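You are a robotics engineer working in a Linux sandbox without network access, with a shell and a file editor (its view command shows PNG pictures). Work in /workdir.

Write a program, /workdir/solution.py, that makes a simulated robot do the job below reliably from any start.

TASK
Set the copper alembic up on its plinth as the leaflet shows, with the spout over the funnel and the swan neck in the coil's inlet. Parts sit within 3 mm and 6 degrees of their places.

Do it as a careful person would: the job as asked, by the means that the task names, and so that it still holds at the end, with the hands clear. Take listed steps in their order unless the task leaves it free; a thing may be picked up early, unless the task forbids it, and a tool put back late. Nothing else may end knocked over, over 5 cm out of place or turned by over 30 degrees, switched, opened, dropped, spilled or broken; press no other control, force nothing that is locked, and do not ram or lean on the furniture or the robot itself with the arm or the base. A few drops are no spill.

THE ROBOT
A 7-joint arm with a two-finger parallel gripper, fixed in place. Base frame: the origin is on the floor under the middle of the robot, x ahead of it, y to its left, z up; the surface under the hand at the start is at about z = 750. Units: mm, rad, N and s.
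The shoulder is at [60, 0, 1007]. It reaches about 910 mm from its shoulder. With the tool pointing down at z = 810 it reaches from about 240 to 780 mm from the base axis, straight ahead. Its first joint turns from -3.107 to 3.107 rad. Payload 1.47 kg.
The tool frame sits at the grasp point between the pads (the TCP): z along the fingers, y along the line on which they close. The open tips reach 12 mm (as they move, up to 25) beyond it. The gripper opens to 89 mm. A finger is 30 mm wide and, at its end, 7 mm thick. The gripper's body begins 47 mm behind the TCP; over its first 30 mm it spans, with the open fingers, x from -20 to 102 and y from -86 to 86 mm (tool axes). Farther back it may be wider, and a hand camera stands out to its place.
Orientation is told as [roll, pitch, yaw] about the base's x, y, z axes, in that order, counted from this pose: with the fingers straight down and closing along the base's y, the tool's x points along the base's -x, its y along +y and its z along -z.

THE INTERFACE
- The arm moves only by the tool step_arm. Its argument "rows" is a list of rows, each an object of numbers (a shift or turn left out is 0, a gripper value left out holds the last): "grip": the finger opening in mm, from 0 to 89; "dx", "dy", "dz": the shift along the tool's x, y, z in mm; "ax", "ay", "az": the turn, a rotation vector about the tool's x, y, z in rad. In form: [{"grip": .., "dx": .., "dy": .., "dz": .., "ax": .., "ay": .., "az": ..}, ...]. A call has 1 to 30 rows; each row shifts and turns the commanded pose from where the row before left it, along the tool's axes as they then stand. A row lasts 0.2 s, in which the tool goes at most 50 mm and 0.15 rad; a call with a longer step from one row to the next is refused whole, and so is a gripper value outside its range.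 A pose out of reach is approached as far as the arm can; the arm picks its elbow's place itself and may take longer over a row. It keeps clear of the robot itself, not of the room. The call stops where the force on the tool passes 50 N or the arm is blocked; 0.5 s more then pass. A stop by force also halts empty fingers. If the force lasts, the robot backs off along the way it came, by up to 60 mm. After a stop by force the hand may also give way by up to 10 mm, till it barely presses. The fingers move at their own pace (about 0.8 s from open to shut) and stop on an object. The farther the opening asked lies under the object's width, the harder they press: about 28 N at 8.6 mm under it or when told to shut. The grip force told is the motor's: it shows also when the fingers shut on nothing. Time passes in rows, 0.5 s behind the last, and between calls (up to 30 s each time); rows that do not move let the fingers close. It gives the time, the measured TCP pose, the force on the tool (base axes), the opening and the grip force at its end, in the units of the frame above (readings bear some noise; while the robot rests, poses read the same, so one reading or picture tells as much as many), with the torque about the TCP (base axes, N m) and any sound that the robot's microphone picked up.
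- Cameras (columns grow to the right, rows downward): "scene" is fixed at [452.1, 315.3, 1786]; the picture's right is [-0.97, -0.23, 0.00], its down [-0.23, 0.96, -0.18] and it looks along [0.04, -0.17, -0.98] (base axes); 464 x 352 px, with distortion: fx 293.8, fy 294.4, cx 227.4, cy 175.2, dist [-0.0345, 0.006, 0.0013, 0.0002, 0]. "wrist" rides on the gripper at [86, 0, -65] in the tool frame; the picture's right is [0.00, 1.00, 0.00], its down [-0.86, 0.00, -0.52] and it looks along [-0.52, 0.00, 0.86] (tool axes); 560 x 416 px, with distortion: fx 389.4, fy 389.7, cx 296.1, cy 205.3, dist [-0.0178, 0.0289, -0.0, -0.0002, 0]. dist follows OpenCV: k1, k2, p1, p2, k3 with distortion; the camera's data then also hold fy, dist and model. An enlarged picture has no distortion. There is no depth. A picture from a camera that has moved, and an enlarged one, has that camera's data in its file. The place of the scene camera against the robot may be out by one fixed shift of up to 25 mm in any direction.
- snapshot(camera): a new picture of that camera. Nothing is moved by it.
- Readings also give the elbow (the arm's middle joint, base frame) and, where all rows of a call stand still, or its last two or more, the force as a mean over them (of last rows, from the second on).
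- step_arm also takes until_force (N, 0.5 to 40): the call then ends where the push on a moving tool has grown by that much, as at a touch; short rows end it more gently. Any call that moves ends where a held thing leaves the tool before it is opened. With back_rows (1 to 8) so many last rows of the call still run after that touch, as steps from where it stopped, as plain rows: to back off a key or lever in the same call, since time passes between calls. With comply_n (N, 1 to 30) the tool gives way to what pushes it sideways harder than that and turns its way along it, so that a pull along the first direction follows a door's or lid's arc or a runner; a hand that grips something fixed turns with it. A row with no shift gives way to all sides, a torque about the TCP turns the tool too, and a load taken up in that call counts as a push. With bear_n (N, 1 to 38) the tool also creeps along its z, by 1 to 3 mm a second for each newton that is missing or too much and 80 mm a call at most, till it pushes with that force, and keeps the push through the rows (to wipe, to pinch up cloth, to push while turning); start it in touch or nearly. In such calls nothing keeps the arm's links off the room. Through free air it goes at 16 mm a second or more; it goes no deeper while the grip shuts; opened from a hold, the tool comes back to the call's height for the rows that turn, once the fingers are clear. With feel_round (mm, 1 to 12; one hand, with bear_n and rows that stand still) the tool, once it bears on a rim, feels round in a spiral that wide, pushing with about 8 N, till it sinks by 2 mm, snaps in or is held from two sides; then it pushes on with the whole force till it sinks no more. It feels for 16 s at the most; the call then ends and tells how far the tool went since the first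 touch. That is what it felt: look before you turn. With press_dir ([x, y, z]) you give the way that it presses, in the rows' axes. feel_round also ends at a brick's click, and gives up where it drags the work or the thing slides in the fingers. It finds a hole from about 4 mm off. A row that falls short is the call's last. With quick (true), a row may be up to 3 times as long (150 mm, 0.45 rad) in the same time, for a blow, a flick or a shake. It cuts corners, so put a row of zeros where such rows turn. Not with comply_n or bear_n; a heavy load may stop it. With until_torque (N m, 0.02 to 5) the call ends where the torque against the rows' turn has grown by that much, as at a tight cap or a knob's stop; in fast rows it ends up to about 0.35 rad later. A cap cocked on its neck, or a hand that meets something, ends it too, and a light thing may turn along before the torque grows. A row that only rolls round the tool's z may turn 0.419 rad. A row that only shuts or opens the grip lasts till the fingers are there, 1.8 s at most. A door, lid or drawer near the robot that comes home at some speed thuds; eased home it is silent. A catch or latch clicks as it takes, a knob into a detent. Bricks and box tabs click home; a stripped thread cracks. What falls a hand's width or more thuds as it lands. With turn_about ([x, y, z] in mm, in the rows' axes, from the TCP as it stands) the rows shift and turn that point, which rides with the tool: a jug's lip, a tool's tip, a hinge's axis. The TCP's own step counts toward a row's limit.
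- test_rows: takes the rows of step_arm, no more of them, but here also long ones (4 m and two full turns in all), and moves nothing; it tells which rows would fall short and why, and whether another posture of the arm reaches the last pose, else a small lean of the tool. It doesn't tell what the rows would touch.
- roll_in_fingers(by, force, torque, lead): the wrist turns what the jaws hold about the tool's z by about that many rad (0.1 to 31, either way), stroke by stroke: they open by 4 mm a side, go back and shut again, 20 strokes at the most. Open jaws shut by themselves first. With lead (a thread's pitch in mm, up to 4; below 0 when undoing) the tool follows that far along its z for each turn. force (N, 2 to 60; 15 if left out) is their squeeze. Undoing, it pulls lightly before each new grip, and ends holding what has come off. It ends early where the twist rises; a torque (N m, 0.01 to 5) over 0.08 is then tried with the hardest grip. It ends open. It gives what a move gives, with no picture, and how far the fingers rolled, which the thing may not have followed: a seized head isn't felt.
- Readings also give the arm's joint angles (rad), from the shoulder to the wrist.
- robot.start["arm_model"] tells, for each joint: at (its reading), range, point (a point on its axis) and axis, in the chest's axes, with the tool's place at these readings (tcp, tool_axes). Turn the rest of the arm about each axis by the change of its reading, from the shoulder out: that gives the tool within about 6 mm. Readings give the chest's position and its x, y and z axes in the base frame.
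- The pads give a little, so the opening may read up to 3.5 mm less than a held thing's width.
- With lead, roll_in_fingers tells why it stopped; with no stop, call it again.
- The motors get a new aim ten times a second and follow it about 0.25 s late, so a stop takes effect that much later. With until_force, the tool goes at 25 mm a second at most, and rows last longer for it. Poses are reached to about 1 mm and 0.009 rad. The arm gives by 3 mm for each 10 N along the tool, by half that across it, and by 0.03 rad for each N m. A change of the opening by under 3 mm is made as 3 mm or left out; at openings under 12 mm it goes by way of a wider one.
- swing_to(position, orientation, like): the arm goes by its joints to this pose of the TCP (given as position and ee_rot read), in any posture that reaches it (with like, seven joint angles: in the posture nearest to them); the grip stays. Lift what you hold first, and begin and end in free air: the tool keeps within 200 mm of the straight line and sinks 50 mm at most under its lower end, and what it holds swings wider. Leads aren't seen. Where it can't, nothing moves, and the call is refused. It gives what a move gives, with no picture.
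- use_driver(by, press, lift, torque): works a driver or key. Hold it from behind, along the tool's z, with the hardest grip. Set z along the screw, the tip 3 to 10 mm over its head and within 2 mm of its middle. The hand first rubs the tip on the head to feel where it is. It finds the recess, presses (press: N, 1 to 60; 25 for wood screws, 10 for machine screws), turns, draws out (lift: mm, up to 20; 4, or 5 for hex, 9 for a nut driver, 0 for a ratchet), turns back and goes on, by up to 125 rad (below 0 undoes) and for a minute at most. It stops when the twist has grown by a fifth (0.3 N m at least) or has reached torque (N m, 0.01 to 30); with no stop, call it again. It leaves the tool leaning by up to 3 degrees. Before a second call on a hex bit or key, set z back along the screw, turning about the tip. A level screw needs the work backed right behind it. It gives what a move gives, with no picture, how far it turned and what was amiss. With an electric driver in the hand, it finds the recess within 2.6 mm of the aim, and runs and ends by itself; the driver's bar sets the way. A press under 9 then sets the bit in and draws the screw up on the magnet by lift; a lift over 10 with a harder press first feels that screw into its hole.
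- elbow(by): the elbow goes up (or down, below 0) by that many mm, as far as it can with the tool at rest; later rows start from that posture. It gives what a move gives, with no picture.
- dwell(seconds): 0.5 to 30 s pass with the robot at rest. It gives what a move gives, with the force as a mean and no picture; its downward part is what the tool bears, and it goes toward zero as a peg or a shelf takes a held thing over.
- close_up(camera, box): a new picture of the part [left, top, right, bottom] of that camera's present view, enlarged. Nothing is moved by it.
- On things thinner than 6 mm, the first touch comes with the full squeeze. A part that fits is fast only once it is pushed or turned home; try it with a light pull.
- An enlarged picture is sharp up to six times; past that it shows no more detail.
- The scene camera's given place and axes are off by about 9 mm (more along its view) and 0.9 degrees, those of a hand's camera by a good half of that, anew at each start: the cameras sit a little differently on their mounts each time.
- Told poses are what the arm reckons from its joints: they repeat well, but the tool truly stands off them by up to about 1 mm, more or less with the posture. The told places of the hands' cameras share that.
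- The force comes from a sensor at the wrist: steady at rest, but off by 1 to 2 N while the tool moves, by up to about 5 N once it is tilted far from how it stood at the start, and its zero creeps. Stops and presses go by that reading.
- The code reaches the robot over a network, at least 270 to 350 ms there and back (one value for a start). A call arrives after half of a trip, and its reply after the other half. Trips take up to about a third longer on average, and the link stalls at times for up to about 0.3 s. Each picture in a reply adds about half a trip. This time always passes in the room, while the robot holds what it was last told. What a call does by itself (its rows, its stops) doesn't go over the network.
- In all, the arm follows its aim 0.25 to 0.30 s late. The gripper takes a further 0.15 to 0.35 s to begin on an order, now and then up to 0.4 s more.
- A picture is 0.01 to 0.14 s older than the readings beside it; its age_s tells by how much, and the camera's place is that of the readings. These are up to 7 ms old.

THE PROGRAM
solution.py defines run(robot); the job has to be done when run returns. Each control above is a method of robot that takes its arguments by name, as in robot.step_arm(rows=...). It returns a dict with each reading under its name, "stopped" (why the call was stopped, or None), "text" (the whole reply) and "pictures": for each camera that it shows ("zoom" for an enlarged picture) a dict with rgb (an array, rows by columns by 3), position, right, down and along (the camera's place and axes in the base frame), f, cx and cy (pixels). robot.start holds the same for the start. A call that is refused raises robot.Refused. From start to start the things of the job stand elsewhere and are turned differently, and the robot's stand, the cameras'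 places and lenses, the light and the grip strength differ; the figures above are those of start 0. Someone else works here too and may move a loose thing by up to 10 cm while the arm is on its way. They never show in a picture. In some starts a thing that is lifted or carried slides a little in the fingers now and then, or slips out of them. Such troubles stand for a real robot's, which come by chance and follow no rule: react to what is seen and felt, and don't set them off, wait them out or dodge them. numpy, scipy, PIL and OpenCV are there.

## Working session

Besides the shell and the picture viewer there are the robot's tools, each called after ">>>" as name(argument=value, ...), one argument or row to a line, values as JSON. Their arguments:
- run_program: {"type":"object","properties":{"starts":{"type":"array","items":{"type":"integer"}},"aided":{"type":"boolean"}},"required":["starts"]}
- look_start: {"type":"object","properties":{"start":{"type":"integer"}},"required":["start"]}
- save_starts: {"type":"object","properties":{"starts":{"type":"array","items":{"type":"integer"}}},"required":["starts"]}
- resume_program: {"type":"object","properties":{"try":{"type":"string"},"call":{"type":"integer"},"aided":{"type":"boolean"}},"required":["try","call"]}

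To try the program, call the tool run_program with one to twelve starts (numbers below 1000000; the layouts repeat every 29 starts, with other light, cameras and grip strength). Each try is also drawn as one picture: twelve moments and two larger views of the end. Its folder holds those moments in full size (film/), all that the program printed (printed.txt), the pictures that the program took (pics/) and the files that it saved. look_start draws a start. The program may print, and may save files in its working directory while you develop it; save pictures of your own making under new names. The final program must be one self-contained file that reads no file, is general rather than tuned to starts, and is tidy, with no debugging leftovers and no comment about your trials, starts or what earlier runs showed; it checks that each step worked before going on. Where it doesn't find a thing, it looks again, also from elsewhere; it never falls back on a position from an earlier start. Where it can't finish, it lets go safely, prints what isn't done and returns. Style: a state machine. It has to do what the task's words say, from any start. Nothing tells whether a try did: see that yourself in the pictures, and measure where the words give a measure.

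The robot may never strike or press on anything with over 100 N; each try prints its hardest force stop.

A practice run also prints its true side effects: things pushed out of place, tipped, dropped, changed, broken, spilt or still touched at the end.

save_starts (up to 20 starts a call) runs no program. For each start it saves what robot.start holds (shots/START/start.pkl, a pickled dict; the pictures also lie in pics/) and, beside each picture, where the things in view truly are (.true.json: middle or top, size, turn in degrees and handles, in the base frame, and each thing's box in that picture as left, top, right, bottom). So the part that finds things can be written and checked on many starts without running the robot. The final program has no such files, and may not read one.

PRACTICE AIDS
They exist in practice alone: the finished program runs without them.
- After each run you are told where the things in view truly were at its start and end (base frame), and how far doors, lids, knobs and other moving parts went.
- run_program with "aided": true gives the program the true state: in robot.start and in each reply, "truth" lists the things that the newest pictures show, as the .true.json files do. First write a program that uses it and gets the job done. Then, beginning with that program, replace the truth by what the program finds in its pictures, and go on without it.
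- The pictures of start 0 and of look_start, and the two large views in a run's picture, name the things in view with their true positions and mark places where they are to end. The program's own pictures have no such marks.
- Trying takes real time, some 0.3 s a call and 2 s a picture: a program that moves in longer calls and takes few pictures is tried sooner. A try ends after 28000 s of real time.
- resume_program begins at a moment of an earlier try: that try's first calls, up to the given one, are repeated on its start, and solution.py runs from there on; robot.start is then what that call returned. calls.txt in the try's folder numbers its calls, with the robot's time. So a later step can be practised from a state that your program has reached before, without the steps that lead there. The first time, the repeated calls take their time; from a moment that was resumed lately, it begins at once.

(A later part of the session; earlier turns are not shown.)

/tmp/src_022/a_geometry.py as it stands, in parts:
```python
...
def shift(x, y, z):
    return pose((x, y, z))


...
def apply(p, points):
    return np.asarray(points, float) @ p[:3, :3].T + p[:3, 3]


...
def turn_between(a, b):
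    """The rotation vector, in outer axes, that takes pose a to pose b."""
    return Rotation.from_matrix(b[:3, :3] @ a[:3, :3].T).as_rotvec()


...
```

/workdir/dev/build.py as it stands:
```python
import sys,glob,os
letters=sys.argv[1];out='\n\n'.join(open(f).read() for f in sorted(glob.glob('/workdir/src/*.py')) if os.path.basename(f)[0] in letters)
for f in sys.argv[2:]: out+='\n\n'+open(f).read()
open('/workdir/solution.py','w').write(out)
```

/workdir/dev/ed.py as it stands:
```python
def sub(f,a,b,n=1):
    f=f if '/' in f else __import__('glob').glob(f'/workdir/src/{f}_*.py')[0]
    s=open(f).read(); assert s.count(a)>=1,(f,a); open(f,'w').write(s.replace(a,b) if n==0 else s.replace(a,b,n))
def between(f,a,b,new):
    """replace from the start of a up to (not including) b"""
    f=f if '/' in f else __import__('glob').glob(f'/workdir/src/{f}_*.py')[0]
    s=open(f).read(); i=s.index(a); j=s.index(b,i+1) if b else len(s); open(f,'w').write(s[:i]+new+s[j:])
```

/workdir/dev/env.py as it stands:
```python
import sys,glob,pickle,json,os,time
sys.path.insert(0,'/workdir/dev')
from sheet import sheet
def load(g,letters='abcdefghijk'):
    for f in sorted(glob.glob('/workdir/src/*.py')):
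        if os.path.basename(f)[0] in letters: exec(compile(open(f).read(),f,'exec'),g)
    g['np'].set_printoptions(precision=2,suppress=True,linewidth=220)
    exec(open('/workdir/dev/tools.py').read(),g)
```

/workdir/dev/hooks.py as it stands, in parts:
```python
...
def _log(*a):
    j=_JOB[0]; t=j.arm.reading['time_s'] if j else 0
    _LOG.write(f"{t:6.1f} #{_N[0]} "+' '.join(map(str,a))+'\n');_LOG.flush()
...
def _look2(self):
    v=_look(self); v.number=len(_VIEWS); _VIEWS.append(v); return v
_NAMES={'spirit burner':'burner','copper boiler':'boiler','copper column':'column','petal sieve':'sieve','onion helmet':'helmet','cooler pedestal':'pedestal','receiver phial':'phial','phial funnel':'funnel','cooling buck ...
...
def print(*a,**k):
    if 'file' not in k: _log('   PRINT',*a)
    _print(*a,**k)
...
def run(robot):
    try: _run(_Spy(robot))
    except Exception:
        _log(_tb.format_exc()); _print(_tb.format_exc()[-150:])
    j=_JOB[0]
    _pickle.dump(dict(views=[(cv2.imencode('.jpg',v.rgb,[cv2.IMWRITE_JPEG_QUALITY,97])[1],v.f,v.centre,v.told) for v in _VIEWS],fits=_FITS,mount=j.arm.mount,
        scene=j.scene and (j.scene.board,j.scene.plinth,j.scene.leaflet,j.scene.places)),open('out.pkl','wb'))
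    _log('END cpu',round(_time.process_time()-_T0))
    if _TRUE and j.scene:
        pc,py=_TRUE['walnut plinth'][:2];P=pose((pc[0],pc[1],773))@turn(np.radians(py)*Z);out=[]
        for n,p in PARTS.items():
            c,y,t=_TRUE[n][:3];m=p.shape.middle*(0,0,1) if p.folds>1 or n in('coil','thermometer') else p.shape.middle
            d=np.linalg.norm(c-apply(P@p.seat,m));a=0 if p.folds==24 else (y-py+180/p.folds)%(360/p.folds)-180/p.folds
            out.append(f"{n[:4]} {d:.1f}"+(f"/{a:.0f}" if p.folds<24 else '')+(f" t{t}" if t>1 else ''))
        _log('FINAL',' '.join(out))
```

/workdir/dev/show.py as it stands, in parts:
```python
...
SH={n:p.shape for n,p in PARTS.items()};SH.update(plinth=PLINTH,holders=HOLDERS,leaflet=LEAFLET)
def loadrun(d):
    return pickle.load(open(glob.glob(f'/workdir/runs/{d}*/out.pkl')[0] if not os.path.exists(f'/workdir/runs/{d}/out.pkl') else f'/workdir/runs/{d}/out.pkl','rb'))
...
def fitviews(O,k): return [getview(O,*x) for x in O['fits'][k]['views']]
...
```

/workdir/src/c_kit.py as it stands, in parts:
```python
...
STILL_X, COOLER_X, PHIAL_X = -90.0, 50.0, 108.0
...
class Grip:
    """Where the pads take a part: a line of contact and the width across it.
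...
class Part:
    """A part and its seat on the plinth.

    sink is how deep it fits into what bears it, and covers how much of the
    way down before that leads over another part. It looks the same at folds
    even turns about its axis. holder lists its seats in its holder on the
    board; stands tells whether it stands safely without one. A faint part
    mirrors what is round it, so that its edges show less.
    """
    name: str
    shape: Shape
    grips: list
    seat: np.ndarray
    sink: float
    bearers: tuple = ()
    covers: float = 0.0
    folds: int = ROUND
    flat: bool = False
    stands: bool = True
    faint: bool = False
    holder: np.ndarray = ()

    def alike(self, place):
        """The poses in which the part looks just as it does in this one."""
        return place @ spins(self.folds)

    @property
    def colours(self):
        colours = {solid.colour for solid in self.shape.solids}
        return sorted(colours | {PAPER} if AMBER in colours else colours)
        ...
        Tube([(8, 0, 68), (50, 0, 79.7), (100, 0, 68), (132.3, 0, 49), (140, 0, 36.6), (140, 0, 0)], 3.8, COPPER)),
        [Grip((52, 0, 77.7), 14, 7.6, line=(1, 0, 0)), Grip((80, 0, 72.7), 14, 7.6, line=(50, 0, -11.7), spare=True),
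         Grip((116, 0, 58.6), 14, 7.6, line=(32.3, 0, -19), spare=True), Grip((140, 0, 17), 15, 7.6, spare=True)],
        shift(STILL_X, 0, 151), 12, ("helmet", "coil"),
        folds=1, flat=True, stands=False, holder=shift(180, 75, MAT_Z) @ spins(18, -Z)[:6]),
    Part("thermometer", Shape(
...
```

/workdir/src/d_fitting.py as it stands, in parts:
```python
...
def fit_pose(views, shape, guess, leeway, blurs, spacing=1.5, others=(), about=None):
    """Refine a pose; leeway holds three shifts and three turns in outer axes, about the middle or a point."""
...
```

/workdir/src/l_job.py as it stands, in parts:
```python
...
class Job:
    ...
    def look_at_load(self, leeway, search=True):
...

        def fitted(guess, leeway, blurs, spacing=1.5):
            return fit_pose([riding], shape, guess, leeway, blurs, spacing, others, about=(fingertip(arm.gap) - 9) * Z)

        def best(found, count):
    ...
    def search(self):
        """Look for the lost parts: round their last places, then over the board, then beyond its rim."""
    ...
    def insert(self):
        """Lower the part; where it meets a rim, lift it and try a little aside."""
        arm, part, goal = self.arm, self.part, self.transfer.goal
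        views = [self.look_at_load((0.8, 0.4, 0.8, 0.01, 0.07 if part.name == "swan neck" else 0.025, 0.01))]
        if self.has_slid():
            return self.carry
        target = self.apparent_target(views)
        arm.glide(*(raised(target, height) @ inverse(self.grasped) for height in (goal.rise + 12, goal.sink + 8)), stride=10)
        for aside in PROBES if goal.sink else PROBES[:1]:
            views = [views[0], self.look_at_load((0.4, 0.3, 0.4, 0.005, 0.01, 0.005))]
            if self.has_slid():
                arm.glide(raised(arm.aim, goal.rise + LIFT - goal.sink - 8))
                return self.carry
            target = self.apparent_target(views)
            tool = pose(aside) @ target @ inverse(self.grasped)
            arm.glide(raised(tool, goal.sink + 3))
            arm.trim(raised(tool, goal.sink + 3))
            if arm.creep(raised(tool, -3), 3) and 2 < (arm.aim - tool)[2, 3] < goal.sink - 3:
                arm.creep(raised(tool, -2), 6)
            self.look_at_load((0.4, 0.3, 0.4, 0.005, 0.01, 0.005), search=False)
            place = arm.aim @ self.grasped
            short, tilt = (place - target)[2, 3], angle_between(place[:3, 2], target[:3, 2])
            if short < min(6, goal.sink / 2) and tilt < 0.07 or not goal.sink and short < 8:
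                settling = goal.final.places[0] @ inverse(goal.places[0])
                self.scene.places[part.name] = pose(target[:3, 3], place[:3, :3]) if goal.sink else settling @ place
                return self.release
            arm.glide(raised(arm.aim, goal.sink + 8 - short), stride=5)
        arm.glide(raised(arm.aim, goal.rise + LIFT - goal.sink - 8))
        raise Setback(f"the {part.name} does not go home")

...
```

View /workdir/view/a.png

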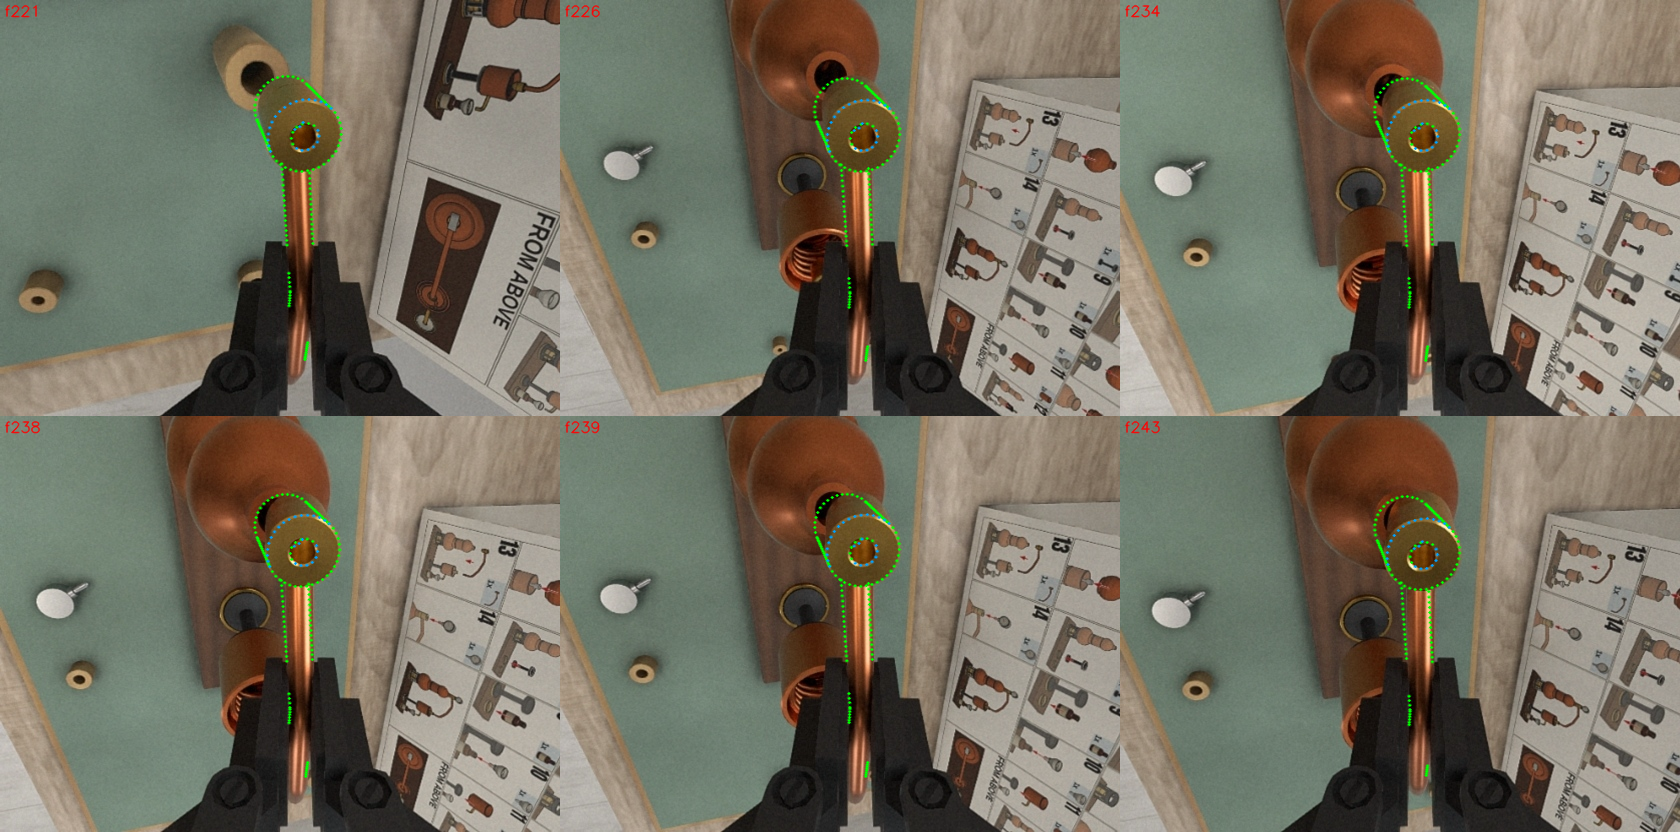

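```bash
cd /workdir; cat > dev/t_roll.py <<'EOF'
import sys; sys.path.insert(0,'/workdir/dev')
from show import *
import re
for run in sys.argv[1:]:
    O=loadrun(run); txt=open(glob.glob(f'/workdir/runs/{run}*/log.txt')[0]).read().splitlines()
    g=None
    for i,l in enumerate(txt):
        if 'GRASP swan' in l: g=None; print('--',run)
        m=re.search(r'fit(\d+) look_at_load    swan',l)
        if not m: continue
        k=int(m.group(1));F=O['fits'][k];v=fitviews(O,k)
        if g is None: g=F['guess'];g0=g
        tr=[re.search(r'tilt mine (\S+) true (\S+)',x) for x in txt[i:i+8] if 'LOADERR' in x and x.split()[1]==l.split()[1]]
        lw=np.array(F['leeway'])*(1,1,1,1,1,1);lw[3:]=np.maximum(lw[3:]*3,.03)
        g,fit=fit_pose(v,SH['swan neck'],g,lw,F['blurs'],1.5,[(SH[s],p) for s,p in F['others'] if s in SH],F['about'])
        print(k,'old sup %.2f new %.2f'%(F['support'],fit.support),'turn since grasp',np.degrees(turn_between(g0,g)),'shift',apply(g,SH['swan neck'].middle)-apply(g0,SH['swan neck'].middle),'true tilt',tr and tr[0].group(2))
EOF
python dev/t_roll.py 023_start230 023_start213 023_start216 022_start206 022_start221 2>&1 | cut -c1-170
```

```text
-- 023_start230
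221 old sup 0.64 new 0.79 turn since grasp [-5.21 -0.33  0.  ] shift [-0.84  3.57  0.56] true tilt 6
226 old sup 0.51 new 0.64 turn since grasp [-7.56 -0.34 -0.15] shift [-0.99  5.14  0.98] true tilt 6
234 old sup 0.50 new 0.69 turn since grasp [-8.21 -0.2  -0.24] shift [-0.88  5.6   1.1 ] true tilt 7
238 old sup 0.55 new 0.71 turn since grasp [-10.69  -1.06  -0.45] shift [-1.39  7.24  1.04] true tilt 9
239 old sup 0.48 new 0.71 turn since grasp [-10.92  -1.17  -0.36] shift [-1.46  7.28  1.06] true tilt 9
243 old sup 0.47 new 0.58 turn since grasp [-10.98   0.8   -0.09] shift [-0.51  7.26  1.5 ] true tilt 12
-- 023_start230
-- 023_start230
-- 023_start230
283 old sup 0.50 new 0.56 turn since grasp [-4.33  0.2   0.9 ] shift [0.03 2.4  1.13] true tilt 13
288 old sup 0.49 new 0.56 turn since grasp [-7.96 -0.2   1.13] shift [-0.5   4.54  1.81] true tilt 10
292 old sup 0.49 new 0.64 turn since grasp [-9.54 -0.17  1.06] shift [-0.52  5.41  2.02] true tilt 10
296 old sup 0.40 new 0.56 turn since grasp [-11.23   1.77   1.4 ] shift [0.54 6.36 2.62] true tilt 14
-- 023_start230
317 old sup 0.57 new 0.64 turn since grasp [ 4.69 -0.24  0.57] shift [-0.74 -2.91  0.76] true tilt 22
318 old sup 0.55 new 0.58 turn since grasp [5.17 0.27 1.2 ] shift [-0.5  -3.76  1.16] true tilt 5
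322 old sup 0.55 new 0.63 turn since grasp [5.19 0.28 1.36] shift [-0.5  -4.    1.22] true tilt 5
326 old sup 0.50 new 0.55 turn since grasp [ 6.08 -1.54  1.67] shift [-1.53 -4.81  0.85] true tilt 12
327 old sup 0.48 new 0.52 turn since grasp [ 5.79 -1.85  1.78] shift [-1.77 -4.73  0.75] true tilt 12
331 old sup 0.50 new 0.56 turn since grasp [ 6.02 -2.43  1.99] shift [-2.2  -4.96  0.61] true tilt 13
332 old sup 0.49 new 0.53 turn since grasp [ 6.58 -2.72  1.94] shift [-2.42 -5.27  0.56] true tilt 13
336 old sup 0.40 new 0.48 turn since grasp [ 6.18 -0.33  1.92] shift [-1.37 -5.09  1.07] true tilt 16
-- 023_start230
344 old sup 0.40 new 0.54 turn since grasp [-4.64  5.73  0.93] shift [4.05 3.42 2.83] true tilt 17
349 old sup 0.62 new 0.56 turn since grasp [-5.1   5.64  0.67] shift [3.67 3.67 3.52] true tilt 4
353 old sup 0.60 new 0.57 turn since grasp [-5.46  5.7   0.74] shift [3.68 3.84 3.74] true tilt 3
357 old sup 0.58 new 0.53 turn since grasp [-7.06  4.73  0.72] shift [3.04 4.84 3.89] true tilt 6
-- 023_start213
177 old sup 0.65 new 0.75 turn since grasp [-4.52 -0.28 -0.06] shift [-0.41  2.43  0.54] true tilt 5
182 old sup 0.51 new 0.62 turn since grasp [-5.39  0.13 -0.09] shift [-0.1   2.88  0.77] true tilt 4
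190 old sup 0.54 new 0.63 turn since grasp [-6.11  0.24 -0.06] shift [-0.03  3.25  0.86] true tilt 4
194 old sup 0.52 new 0.54 turn since grasp [-5.79 -0.88 -0.19] shift [-0.48  3.04  0.63] true tilt 10
195 old sup 0.55 new 0.55 turn since grasp [-5.75 -1.22 -0.11] shift [-0.72  2.94  0.55] true tilt 9
199 old sup 0.48 new 0.52 turn since grasp [-6.    1.33  0.02] shift [0.52 3.07 1.13] true tilt 12
-- 023_start213
220 old sup 0.59 new 0.62 turn since grasp [-2.78  0.19  0.8 ] shift [0.07 1.79 0.39] true tilt []
221 old sup 0.59 new 0.67 turn since grasp [-3.44  0.31  0.91] shift [0.18 2.21 0.62] true tilt []
225 old sup 0.59 new 0.64 turn since grasp [-3.93  0.19  1.07] shift [0.05 2.5  0.69] true tilt []
229 old sup 0.45 new 0.63 turn since grasp [-6.59 -1.44  2.44] shift [-0.76  4.09  0.95] true tilt 7
230 old sup 0.42 new 0.68 turn since grasp [-7.68 -1.66  2.72] shift [-0.94  4.72  1.03] true tilt 7
235 old sup 0.59 new 0.66 turn since grasp [-7.99 -1.51  2.89] shift [-0.79  4.91  1.1 ] true tilt 3
239 old sup 0.56 new 0.62 turn since grasp [-8.41 -1.55  3.  ] shift [-0.84  5.18  1.11] true tilt 3
243 old sup 0.28 new 0.53 turn since grasp [-11.23  -4.17   4.26] shift [-2.23  6.94  1.24] true tilt 9
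-- 023_start213
250 old sup 0.52 new 0.61 turn since grasp [-5.58 -0.31  1.  ] shift [-0.71  2.81  0.88] true tilt 10
255 old sup 0.53 new 0.59 turn since grasp [-6.13  0.03  1.2 ] shift [-0.44  2.85  1.17] true tilt 7
259 old sup 0.55 new 0.64 turn since grasp [-6.88  0.12  1.31] shift [-0.38  3.11  1.3 ] true tilt 6
263 old sup 0.39 new 0.52 turn since grasp [-8.22 -0.36  1.24] shift [-0.74  4.04  1.33] true tilt 14
-- 023_start213
284 old sup 0.63 new 0.65 turn since grasp [-1.56  0.21  0.52] shift [-0.    1.08  0.45] true tilt []
285 old sup 0.62 new 0.64 turn since grasp [-2.09  0.75  0.45] shift [0.62 1.49 0.68] true tilt []
289 old sup 0.62 new 0.64 turn since grasp [-2.31  0.73  0.55] shift [0.62 1.63 0.7 ] true tilt []
293 old sup 0.63 new 0.67 turn since grasp [-2.66  0.73  0.7 ] shift [0.64 1.82 0.76] true tilt []
-- 023_start216
192 old sup 0.56 new 0.83 turn since grasp [ 6.25 -0.26 -0.4 ] shift [-0.47 -4.    0.87] true tilt 7
197 old sup 0.70 new 0.73 turn since grasp [ 6.56 -0.08 -0.32] shift [-0.34 -4.19  1.  ] true tilt 3
201 old sup 0.67 new 0.74 turn since grasp [ 6.98 -0.02 -0.37] shift [-0.29 -4.39  1.08] true tilt []
205 old sup 0.60 new 0.61 turn since grasp [ 7.7  -0.15 -0.47] shift [-0.41 -4.71  1.09] true tilt 3
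-- 023_start216
212 old sup 0.52 new 0.64 turn since grasp [-5.49  0.04 -0.56] shift [-1.1   2.59  0.61] true tilt 6
217 old sup 0.53 new 0.65 turn since grasp [-6.13 -0.07 -0.47] shift [-1.18  2.85  0.62] true tilt 6
221 old sup 0.49 new 0.69 turn since grasp [-6.67 -0.18 -0.47] shift [-1.31  3.13  0.62] true tilt 6
225 old sup 0.45 new 0.48 turn since grasp [-6.52 -0.67 -0.98] shift [-1.49  3.29  0.52] true tilt 12
226 old sup 0.44 new 0.50 turn since grasp [-7.86 -1.27 -0.89] shift [-1.97  4.13  0.44] true tilt 12
230 old sup 0.38 new 0.46 turn since grasp [-7.8   1.65 -0.67] shift [-0.53  4.19  1.04] true tilt 15
-- 023_start216
237 old sup 0.48 new 0.63 turn since grasp [ 5.72  0.19 -1.33] shift [-0.2  -3.47  0.79] true tilt 15
242 old sup 0.69 new 0.72 turn since grasp [ 6.48  0.47 -1.04] shift [-0.03 -4.14  0.92] true tilt 3
246 old sup 0.67 new 0.71 turn since grasp [ 6.8   0.43 -1.01] shift [-0.07 -4.34  0.93] true tilt 3
250 old sup 0.57 new 0.60 turn since grasp [ 7.46  0.32 -1.08] shift [-0.16 -4.69  0.95] true tilt 4
-- 022_start206
157 old sup 0.81 new 0.81 turn since grasp [-0.66 -0.47 -0.19] shift [-0.79 -0.01 -0.3 ] true tilt []
158 old sup 0.64 new 0.71 turn since grasp [-1.13 -3.48 -0.06] shift [-2.06  0.13 -0.06] true tilt 4
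166 old sup 0.65 new 0.71 turn since grasp [-1.15 -3.92  0.06] shift [-2.25 -0.01 -0.07] true tilt 4
170 old sup 0.59 new 0.66 turn since grasp [-0.89 -3.91 -0.27] shift [-2.18 -0.2  -0.07] true tilt 5
-- 022_start221
171 old sup 0.82 new 0.82 turn since grasp [ 0.31 -0.27 -0.29] shift [-0.46  0.5   0.2 ] true tilt []
172 old sup 0.71 new 0.72 turn since grasp [-0.08 -2.63 -0.13] shift [-1.39  0.76  0.33] true tilt 4
180 old sup 0.72 new 0.73 turn since grasp [-0.2  -3.   -0.13] shift [-1.56  0.81  0.31] true tilt 2
184 old sup 0.72 new 0.71 turn since grasp [-0.12 -2.94 -0.13] shift [-1.48  0.74  0.29] true tilt 2
```

```bash
cd /workdir; cat > /tmp/e11.py <<'EOF'
import sys; sys.path.insert(0,'/workdir/dev')
from ed import *
between('c','        [Grip((52, 0, 77.7), 14, 7.6, line=(1, 0, 0))','        shift(STILL_X, 0, 151)','''        [Grip((75, 0, 73.85), 14, 7.6, line=(50, 0, -11.7)), Grip((31, 0, 74.4), 12, 7.6, line=(42, 0, 11.7), spare=True),
         Grip((116, 0, 58.6), 14, 7.6, line=(32.3, 0, -19), spare=True), Grip((140, 0, 17), 15, 7.6, spare=True)],
''')
sub('c',"folds=1, flat=True, stands=False, holder=shift(180","folds=1, flat=True, stands=False, swings=True, holder=shift(180")
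sub('c',"    faint: bool = False\n","    faint: bool = False\n    swings: bool = False\n")
sub('c',"mirrors what is round it, so that its edges show less.\n","mirrors what is round it, so that its edges show less. One that swings is\n    held so far from its ends that it turns in the fingers easily.\n")
sub('l','''        def fitted(guess, leeway, blurs, spacing=1.5):
''','''        def fitted(guess, leeway, blurs, spacing=1.5):
            leeway = np.maximum(leeway, np.multiply((0, 0, 0, 0.03, 3 * leeway[4], 0.03), self.part.swings))
''')
sub('l','''(0.8, 0.4, 0.8, 0.01, 0.07 if part.name == "swan neck" else 0.025, 0.01)''','(0.8, 0.4, 0.8, 0.01, 0.025, 0.01)')
EOF
cat dev/ed.py; python /tmp/e11.py; grep -n "swan neck\", Shape" -A 8 src/c_kit.py; grep "placed\|RELEASE\|MOVED" runs/023_start214/log.txt | cut -c1-190
```

```text
def sub(f,a,b,n=1):
    f=f if '/' in f else __import__('glob').glob(f'/workdir/src/{f}_*.py')[0]
    s=open(f).read(); assert s.count(a)>=1,(f,a); open(f,'w').write(s.replace(a,b) if n==0 else s.replace(a,b,n))
def between(f,a,b,new):
    """replace from the start of a up to (not including) b"""
    f=f if '/' in f else __import__('glob').glob(f'/workdir/src/{f}_*.py')[0]
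    s=open(f).read(); i=s.index(a); j=s.index(b,i+1) if b else len(s); open(f,'w').write(s[:i]+new+s[j:])
144:    Part("swan neck", Shape(
145-        Lathe([(0, 46), (4, 46), (5.4, 48), (5.4, 56), (9, 56), (9, 79.8), (3.4, 79.8), (3.4, 65), (0, 65)], BRASS),
146-        Tube([(8, 0, 68), (50, 0, 79.7), (100, 0, 68), (132.3, 0, 49), (140, 0, 36.6), (140, 0, 0)], 3.8, COPPER)),
147-        [Grip((75, 0, 73.85), 14, 7.6, line=(50, 0, -11.7)), Grip((31, 0, 74.4), 12, 7.6, line=(42, 0, 11.7), spare=True),
148-         Grip((116, 0, 58.6), 14, 7.6, line=(32.3, 0, -19), spare=True), Grip((140, 0, 17), 15, 7.6, spare=True)],
149-        shift(STILL_X, 0, 151), 12, ("helmet", "coil"),
150-        folds=1, flat=True, stands=False, swings=True, holder=shift(180, 75, MAT_Z) @ spins(18, -Z)[:6]),
151-    Part("thermometer", Shape(
152-        Lathe([(0, 0), (1.4, 0), (2.48, 1.9), (2.48, 13), (5, 13), (5, 19), (0, 19)], STEEL),
 119.0 #53 RELEASE burner
 123.4 #56    placed off[-0.56 -0.36  0.2 ] misfit[0.66 0.2  0.17] truth[553.  91. 793.] y-77.0 t0 err[-0.59 -1.34  0.41] myyaw-105 mytilt0
 166.7 #81 RELEASE stove ring
 171.2 #84    placed off[-1.02  0.58 -0.07] misfit[1.2  0.07 0.07] truth[554.  91. 799.] y90.0 t0 err[-0.51 -0.7  -0.41] myyaw-90 mytilt0
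 210.0 #107 RELEASE boiler
 214.4 #110    placed off[-0.16  1.    0.02] misfit[0.95 0.02 0.24] truth[554.  90. 853.] y15.0 t0 err[-0.39 -0.3   0.23] myyaw-120 mytilt0
 256.4 #135 RELEASE column
 260.8 #138    placed off[-0.91  0.5   0.13] misfit[1.16 0.13 0.29] truth[554.  91. 903.] y174.0 t0 err[-0.45 -0.89 -0.27] myyaw-105 mytilt0
 313.9 #161 RELEASE sieve
 318.3 #164    placed off[-0.78  1.01 -0.09] misfit[1.24 0.09 0.21] truth[554.  90. 916.] y-114.0 t0 err[-0.33 -0.25  0.68] myyaw-0 mytilt0
 360.3 #186 RELEASE helmet
 364.9 #189    placed off[ 0.01  0.44 -0.18] misfit[0.33 0.18 0.21] truth[553.  90. 949.] y-37.0 t0 err[ 0.22 -0.55  0.83] myyaw0 mytilt0
 400.5 #210 RELEASE pedestal
 405.0 #213    placed off[-0.16 -0.48  0.25] misfit[0.43 0.25 0.13] truth[553. -50. 816.] y18.0 t0 err[-0.57 -0.73 -0.45] myyaw-75 mytilt0
 446.3 #237 RELEASE phial
 450.9 #240    placed off[-0.15  0.05  0.13] misfit[0.3  0.13 0.42] truth[ 554. -107.  799.] y37.0 t0 err[-0.75 -0.34 -0.27] myyaw-150 mytilt0
 494.6 #264 RELEASE funnel
 499.0 #267    placed off[-0.59 -0.57  0.16] misfit[0.8  0.16 0.06] truth[ 553. -107.  830.] y0.0 t0 err[-0.41 -0.8  -0.01] myyaw-105 mytilt0
 539.7 #290 RELEASE bucket
 544.3 #293    placed off[ 0.39 -0.59  0.59] misfit[0.69 0.6  0.05] truth[553. -67. 885.] y-90.0 t0 err[-0.49  0.03 -0.3 ] myyaw-90 mytilt0
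 625.7 #327 RELEASE coil
 630.4 #330    placed off[ 0.36 -0.3   0.12] misfit[0.52 0.13 0.17] truth[553. -50. 899.] y-88.0 t0 err[-0.42 -1.1  -0.2 ] myyaw-90 mytilt0
 686.9 #359 RELEASE swan neck
 691.3 #362    placed off[-0.76 -0.08 -0.45] misfit[1.75 0.12 1.2 ] truth[551.  23. 965.] y-91.0 t0 err[0.56 0.21 1.  ] myyaw-91 mytilt0
 776.1 #389 RELEASE thermometer
 781.3 #392    placed off[ 389.27  -45.78 -228.49] misfit[391.73 228.75 120.42] truth[ 509. -299.  784.] y150.0 t0 err[-0.77 -0.72  0.51] myyaw150 mytilt0
 839.7 #419 RELEASE thermometer
 845.0 #422    placed off[-0.52 -0.47 -0.04] misfit[0.66 0.04 0.38] truth[ 552.   91. 1012.] y-89.0 t0 err[ 0.27 -0.96  1.83] myyaw-89 mytilt0
```

```bash
cd /workdir; (dmesg 2>/dev/null | tail -5; cat /sys/fs/cgroup/memory.events 2>/dev/null; cat /sys/fs/cgroup/memory.peak 2>/dev/null; free -m)
python - <<'EOF'
import sys; sys.path.insert(0,'/workdir/dev')
from ed import *
sub('/workdir/dev/hooks.py',"_VIEWS.append(v); return v","_VIEWS.append((cv2.imencode('.jpg',v.rgb,[cv2.IMWRITE_JPEG_QUALITY,97])[1],v.f,v.centre,v.told)); return v")
sub('/workdir/dev/hooks.py',"views=[(cv2.imencode('.jpg',v.rgb,[cv2.IMWRITE_JPEG_QUALITY,97])[1],v.f,v.centre,v.told) for v in _VIEWS]","views=_VIEWS")
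sub('/workdir/dev/hooks.py',"_log('END cpu',round(_time.process_time()-_T0))","_log('END cpu',round(_time.process_time()-_T0),'rss',__import__('resource').getrusage(0).ru_maxrss//1024)")
EOF
python dev/build.py abcdefghijkl dev/hooks.py; time python dev/t_plan.py 3 16 20 24 2>&1 | tail -8 | cut -c1-250; du -sh runs; df -h /workdir | tail -1
```

```text
               total        used        free      shared  buff/cache   available
Mem:            3984         354        3440          13         419        3630
Swap:              0           0           0
3 604 29s [20s {'ther': 10.8}]|burn 5.2 w40 30>30|ther 10.8 w28 32>60 holder|ther 4.1 w28 0>0
16 653 20s [10s {'ther': 10.8}]|burn 4.4 w40 0>0|siev 4.7 w12 9>30|ther 10.8 w28 30>60 holder|ther 4.1 w28 0>0
20 554 37s [15s {'ther': 10.7}]|burn 4.6 w40 20>20|siev 4.4 w12 0>0|ther 10.7 w28 30>60 holder|ther 4.1 w28 10>10
24 703 19s [8s {'ther': 10.6}]|burn 4.7 w40 16>30|siev 4.7 w12 13>30|ther 10.6 w28 30>60 holder|ther 4.3 w28 10>10
2.9G	runs
/dev/vda        252G  4.4G   77G   6% /
real	1m45.826s
user	1m44.067s
sys	0m0.173s
```

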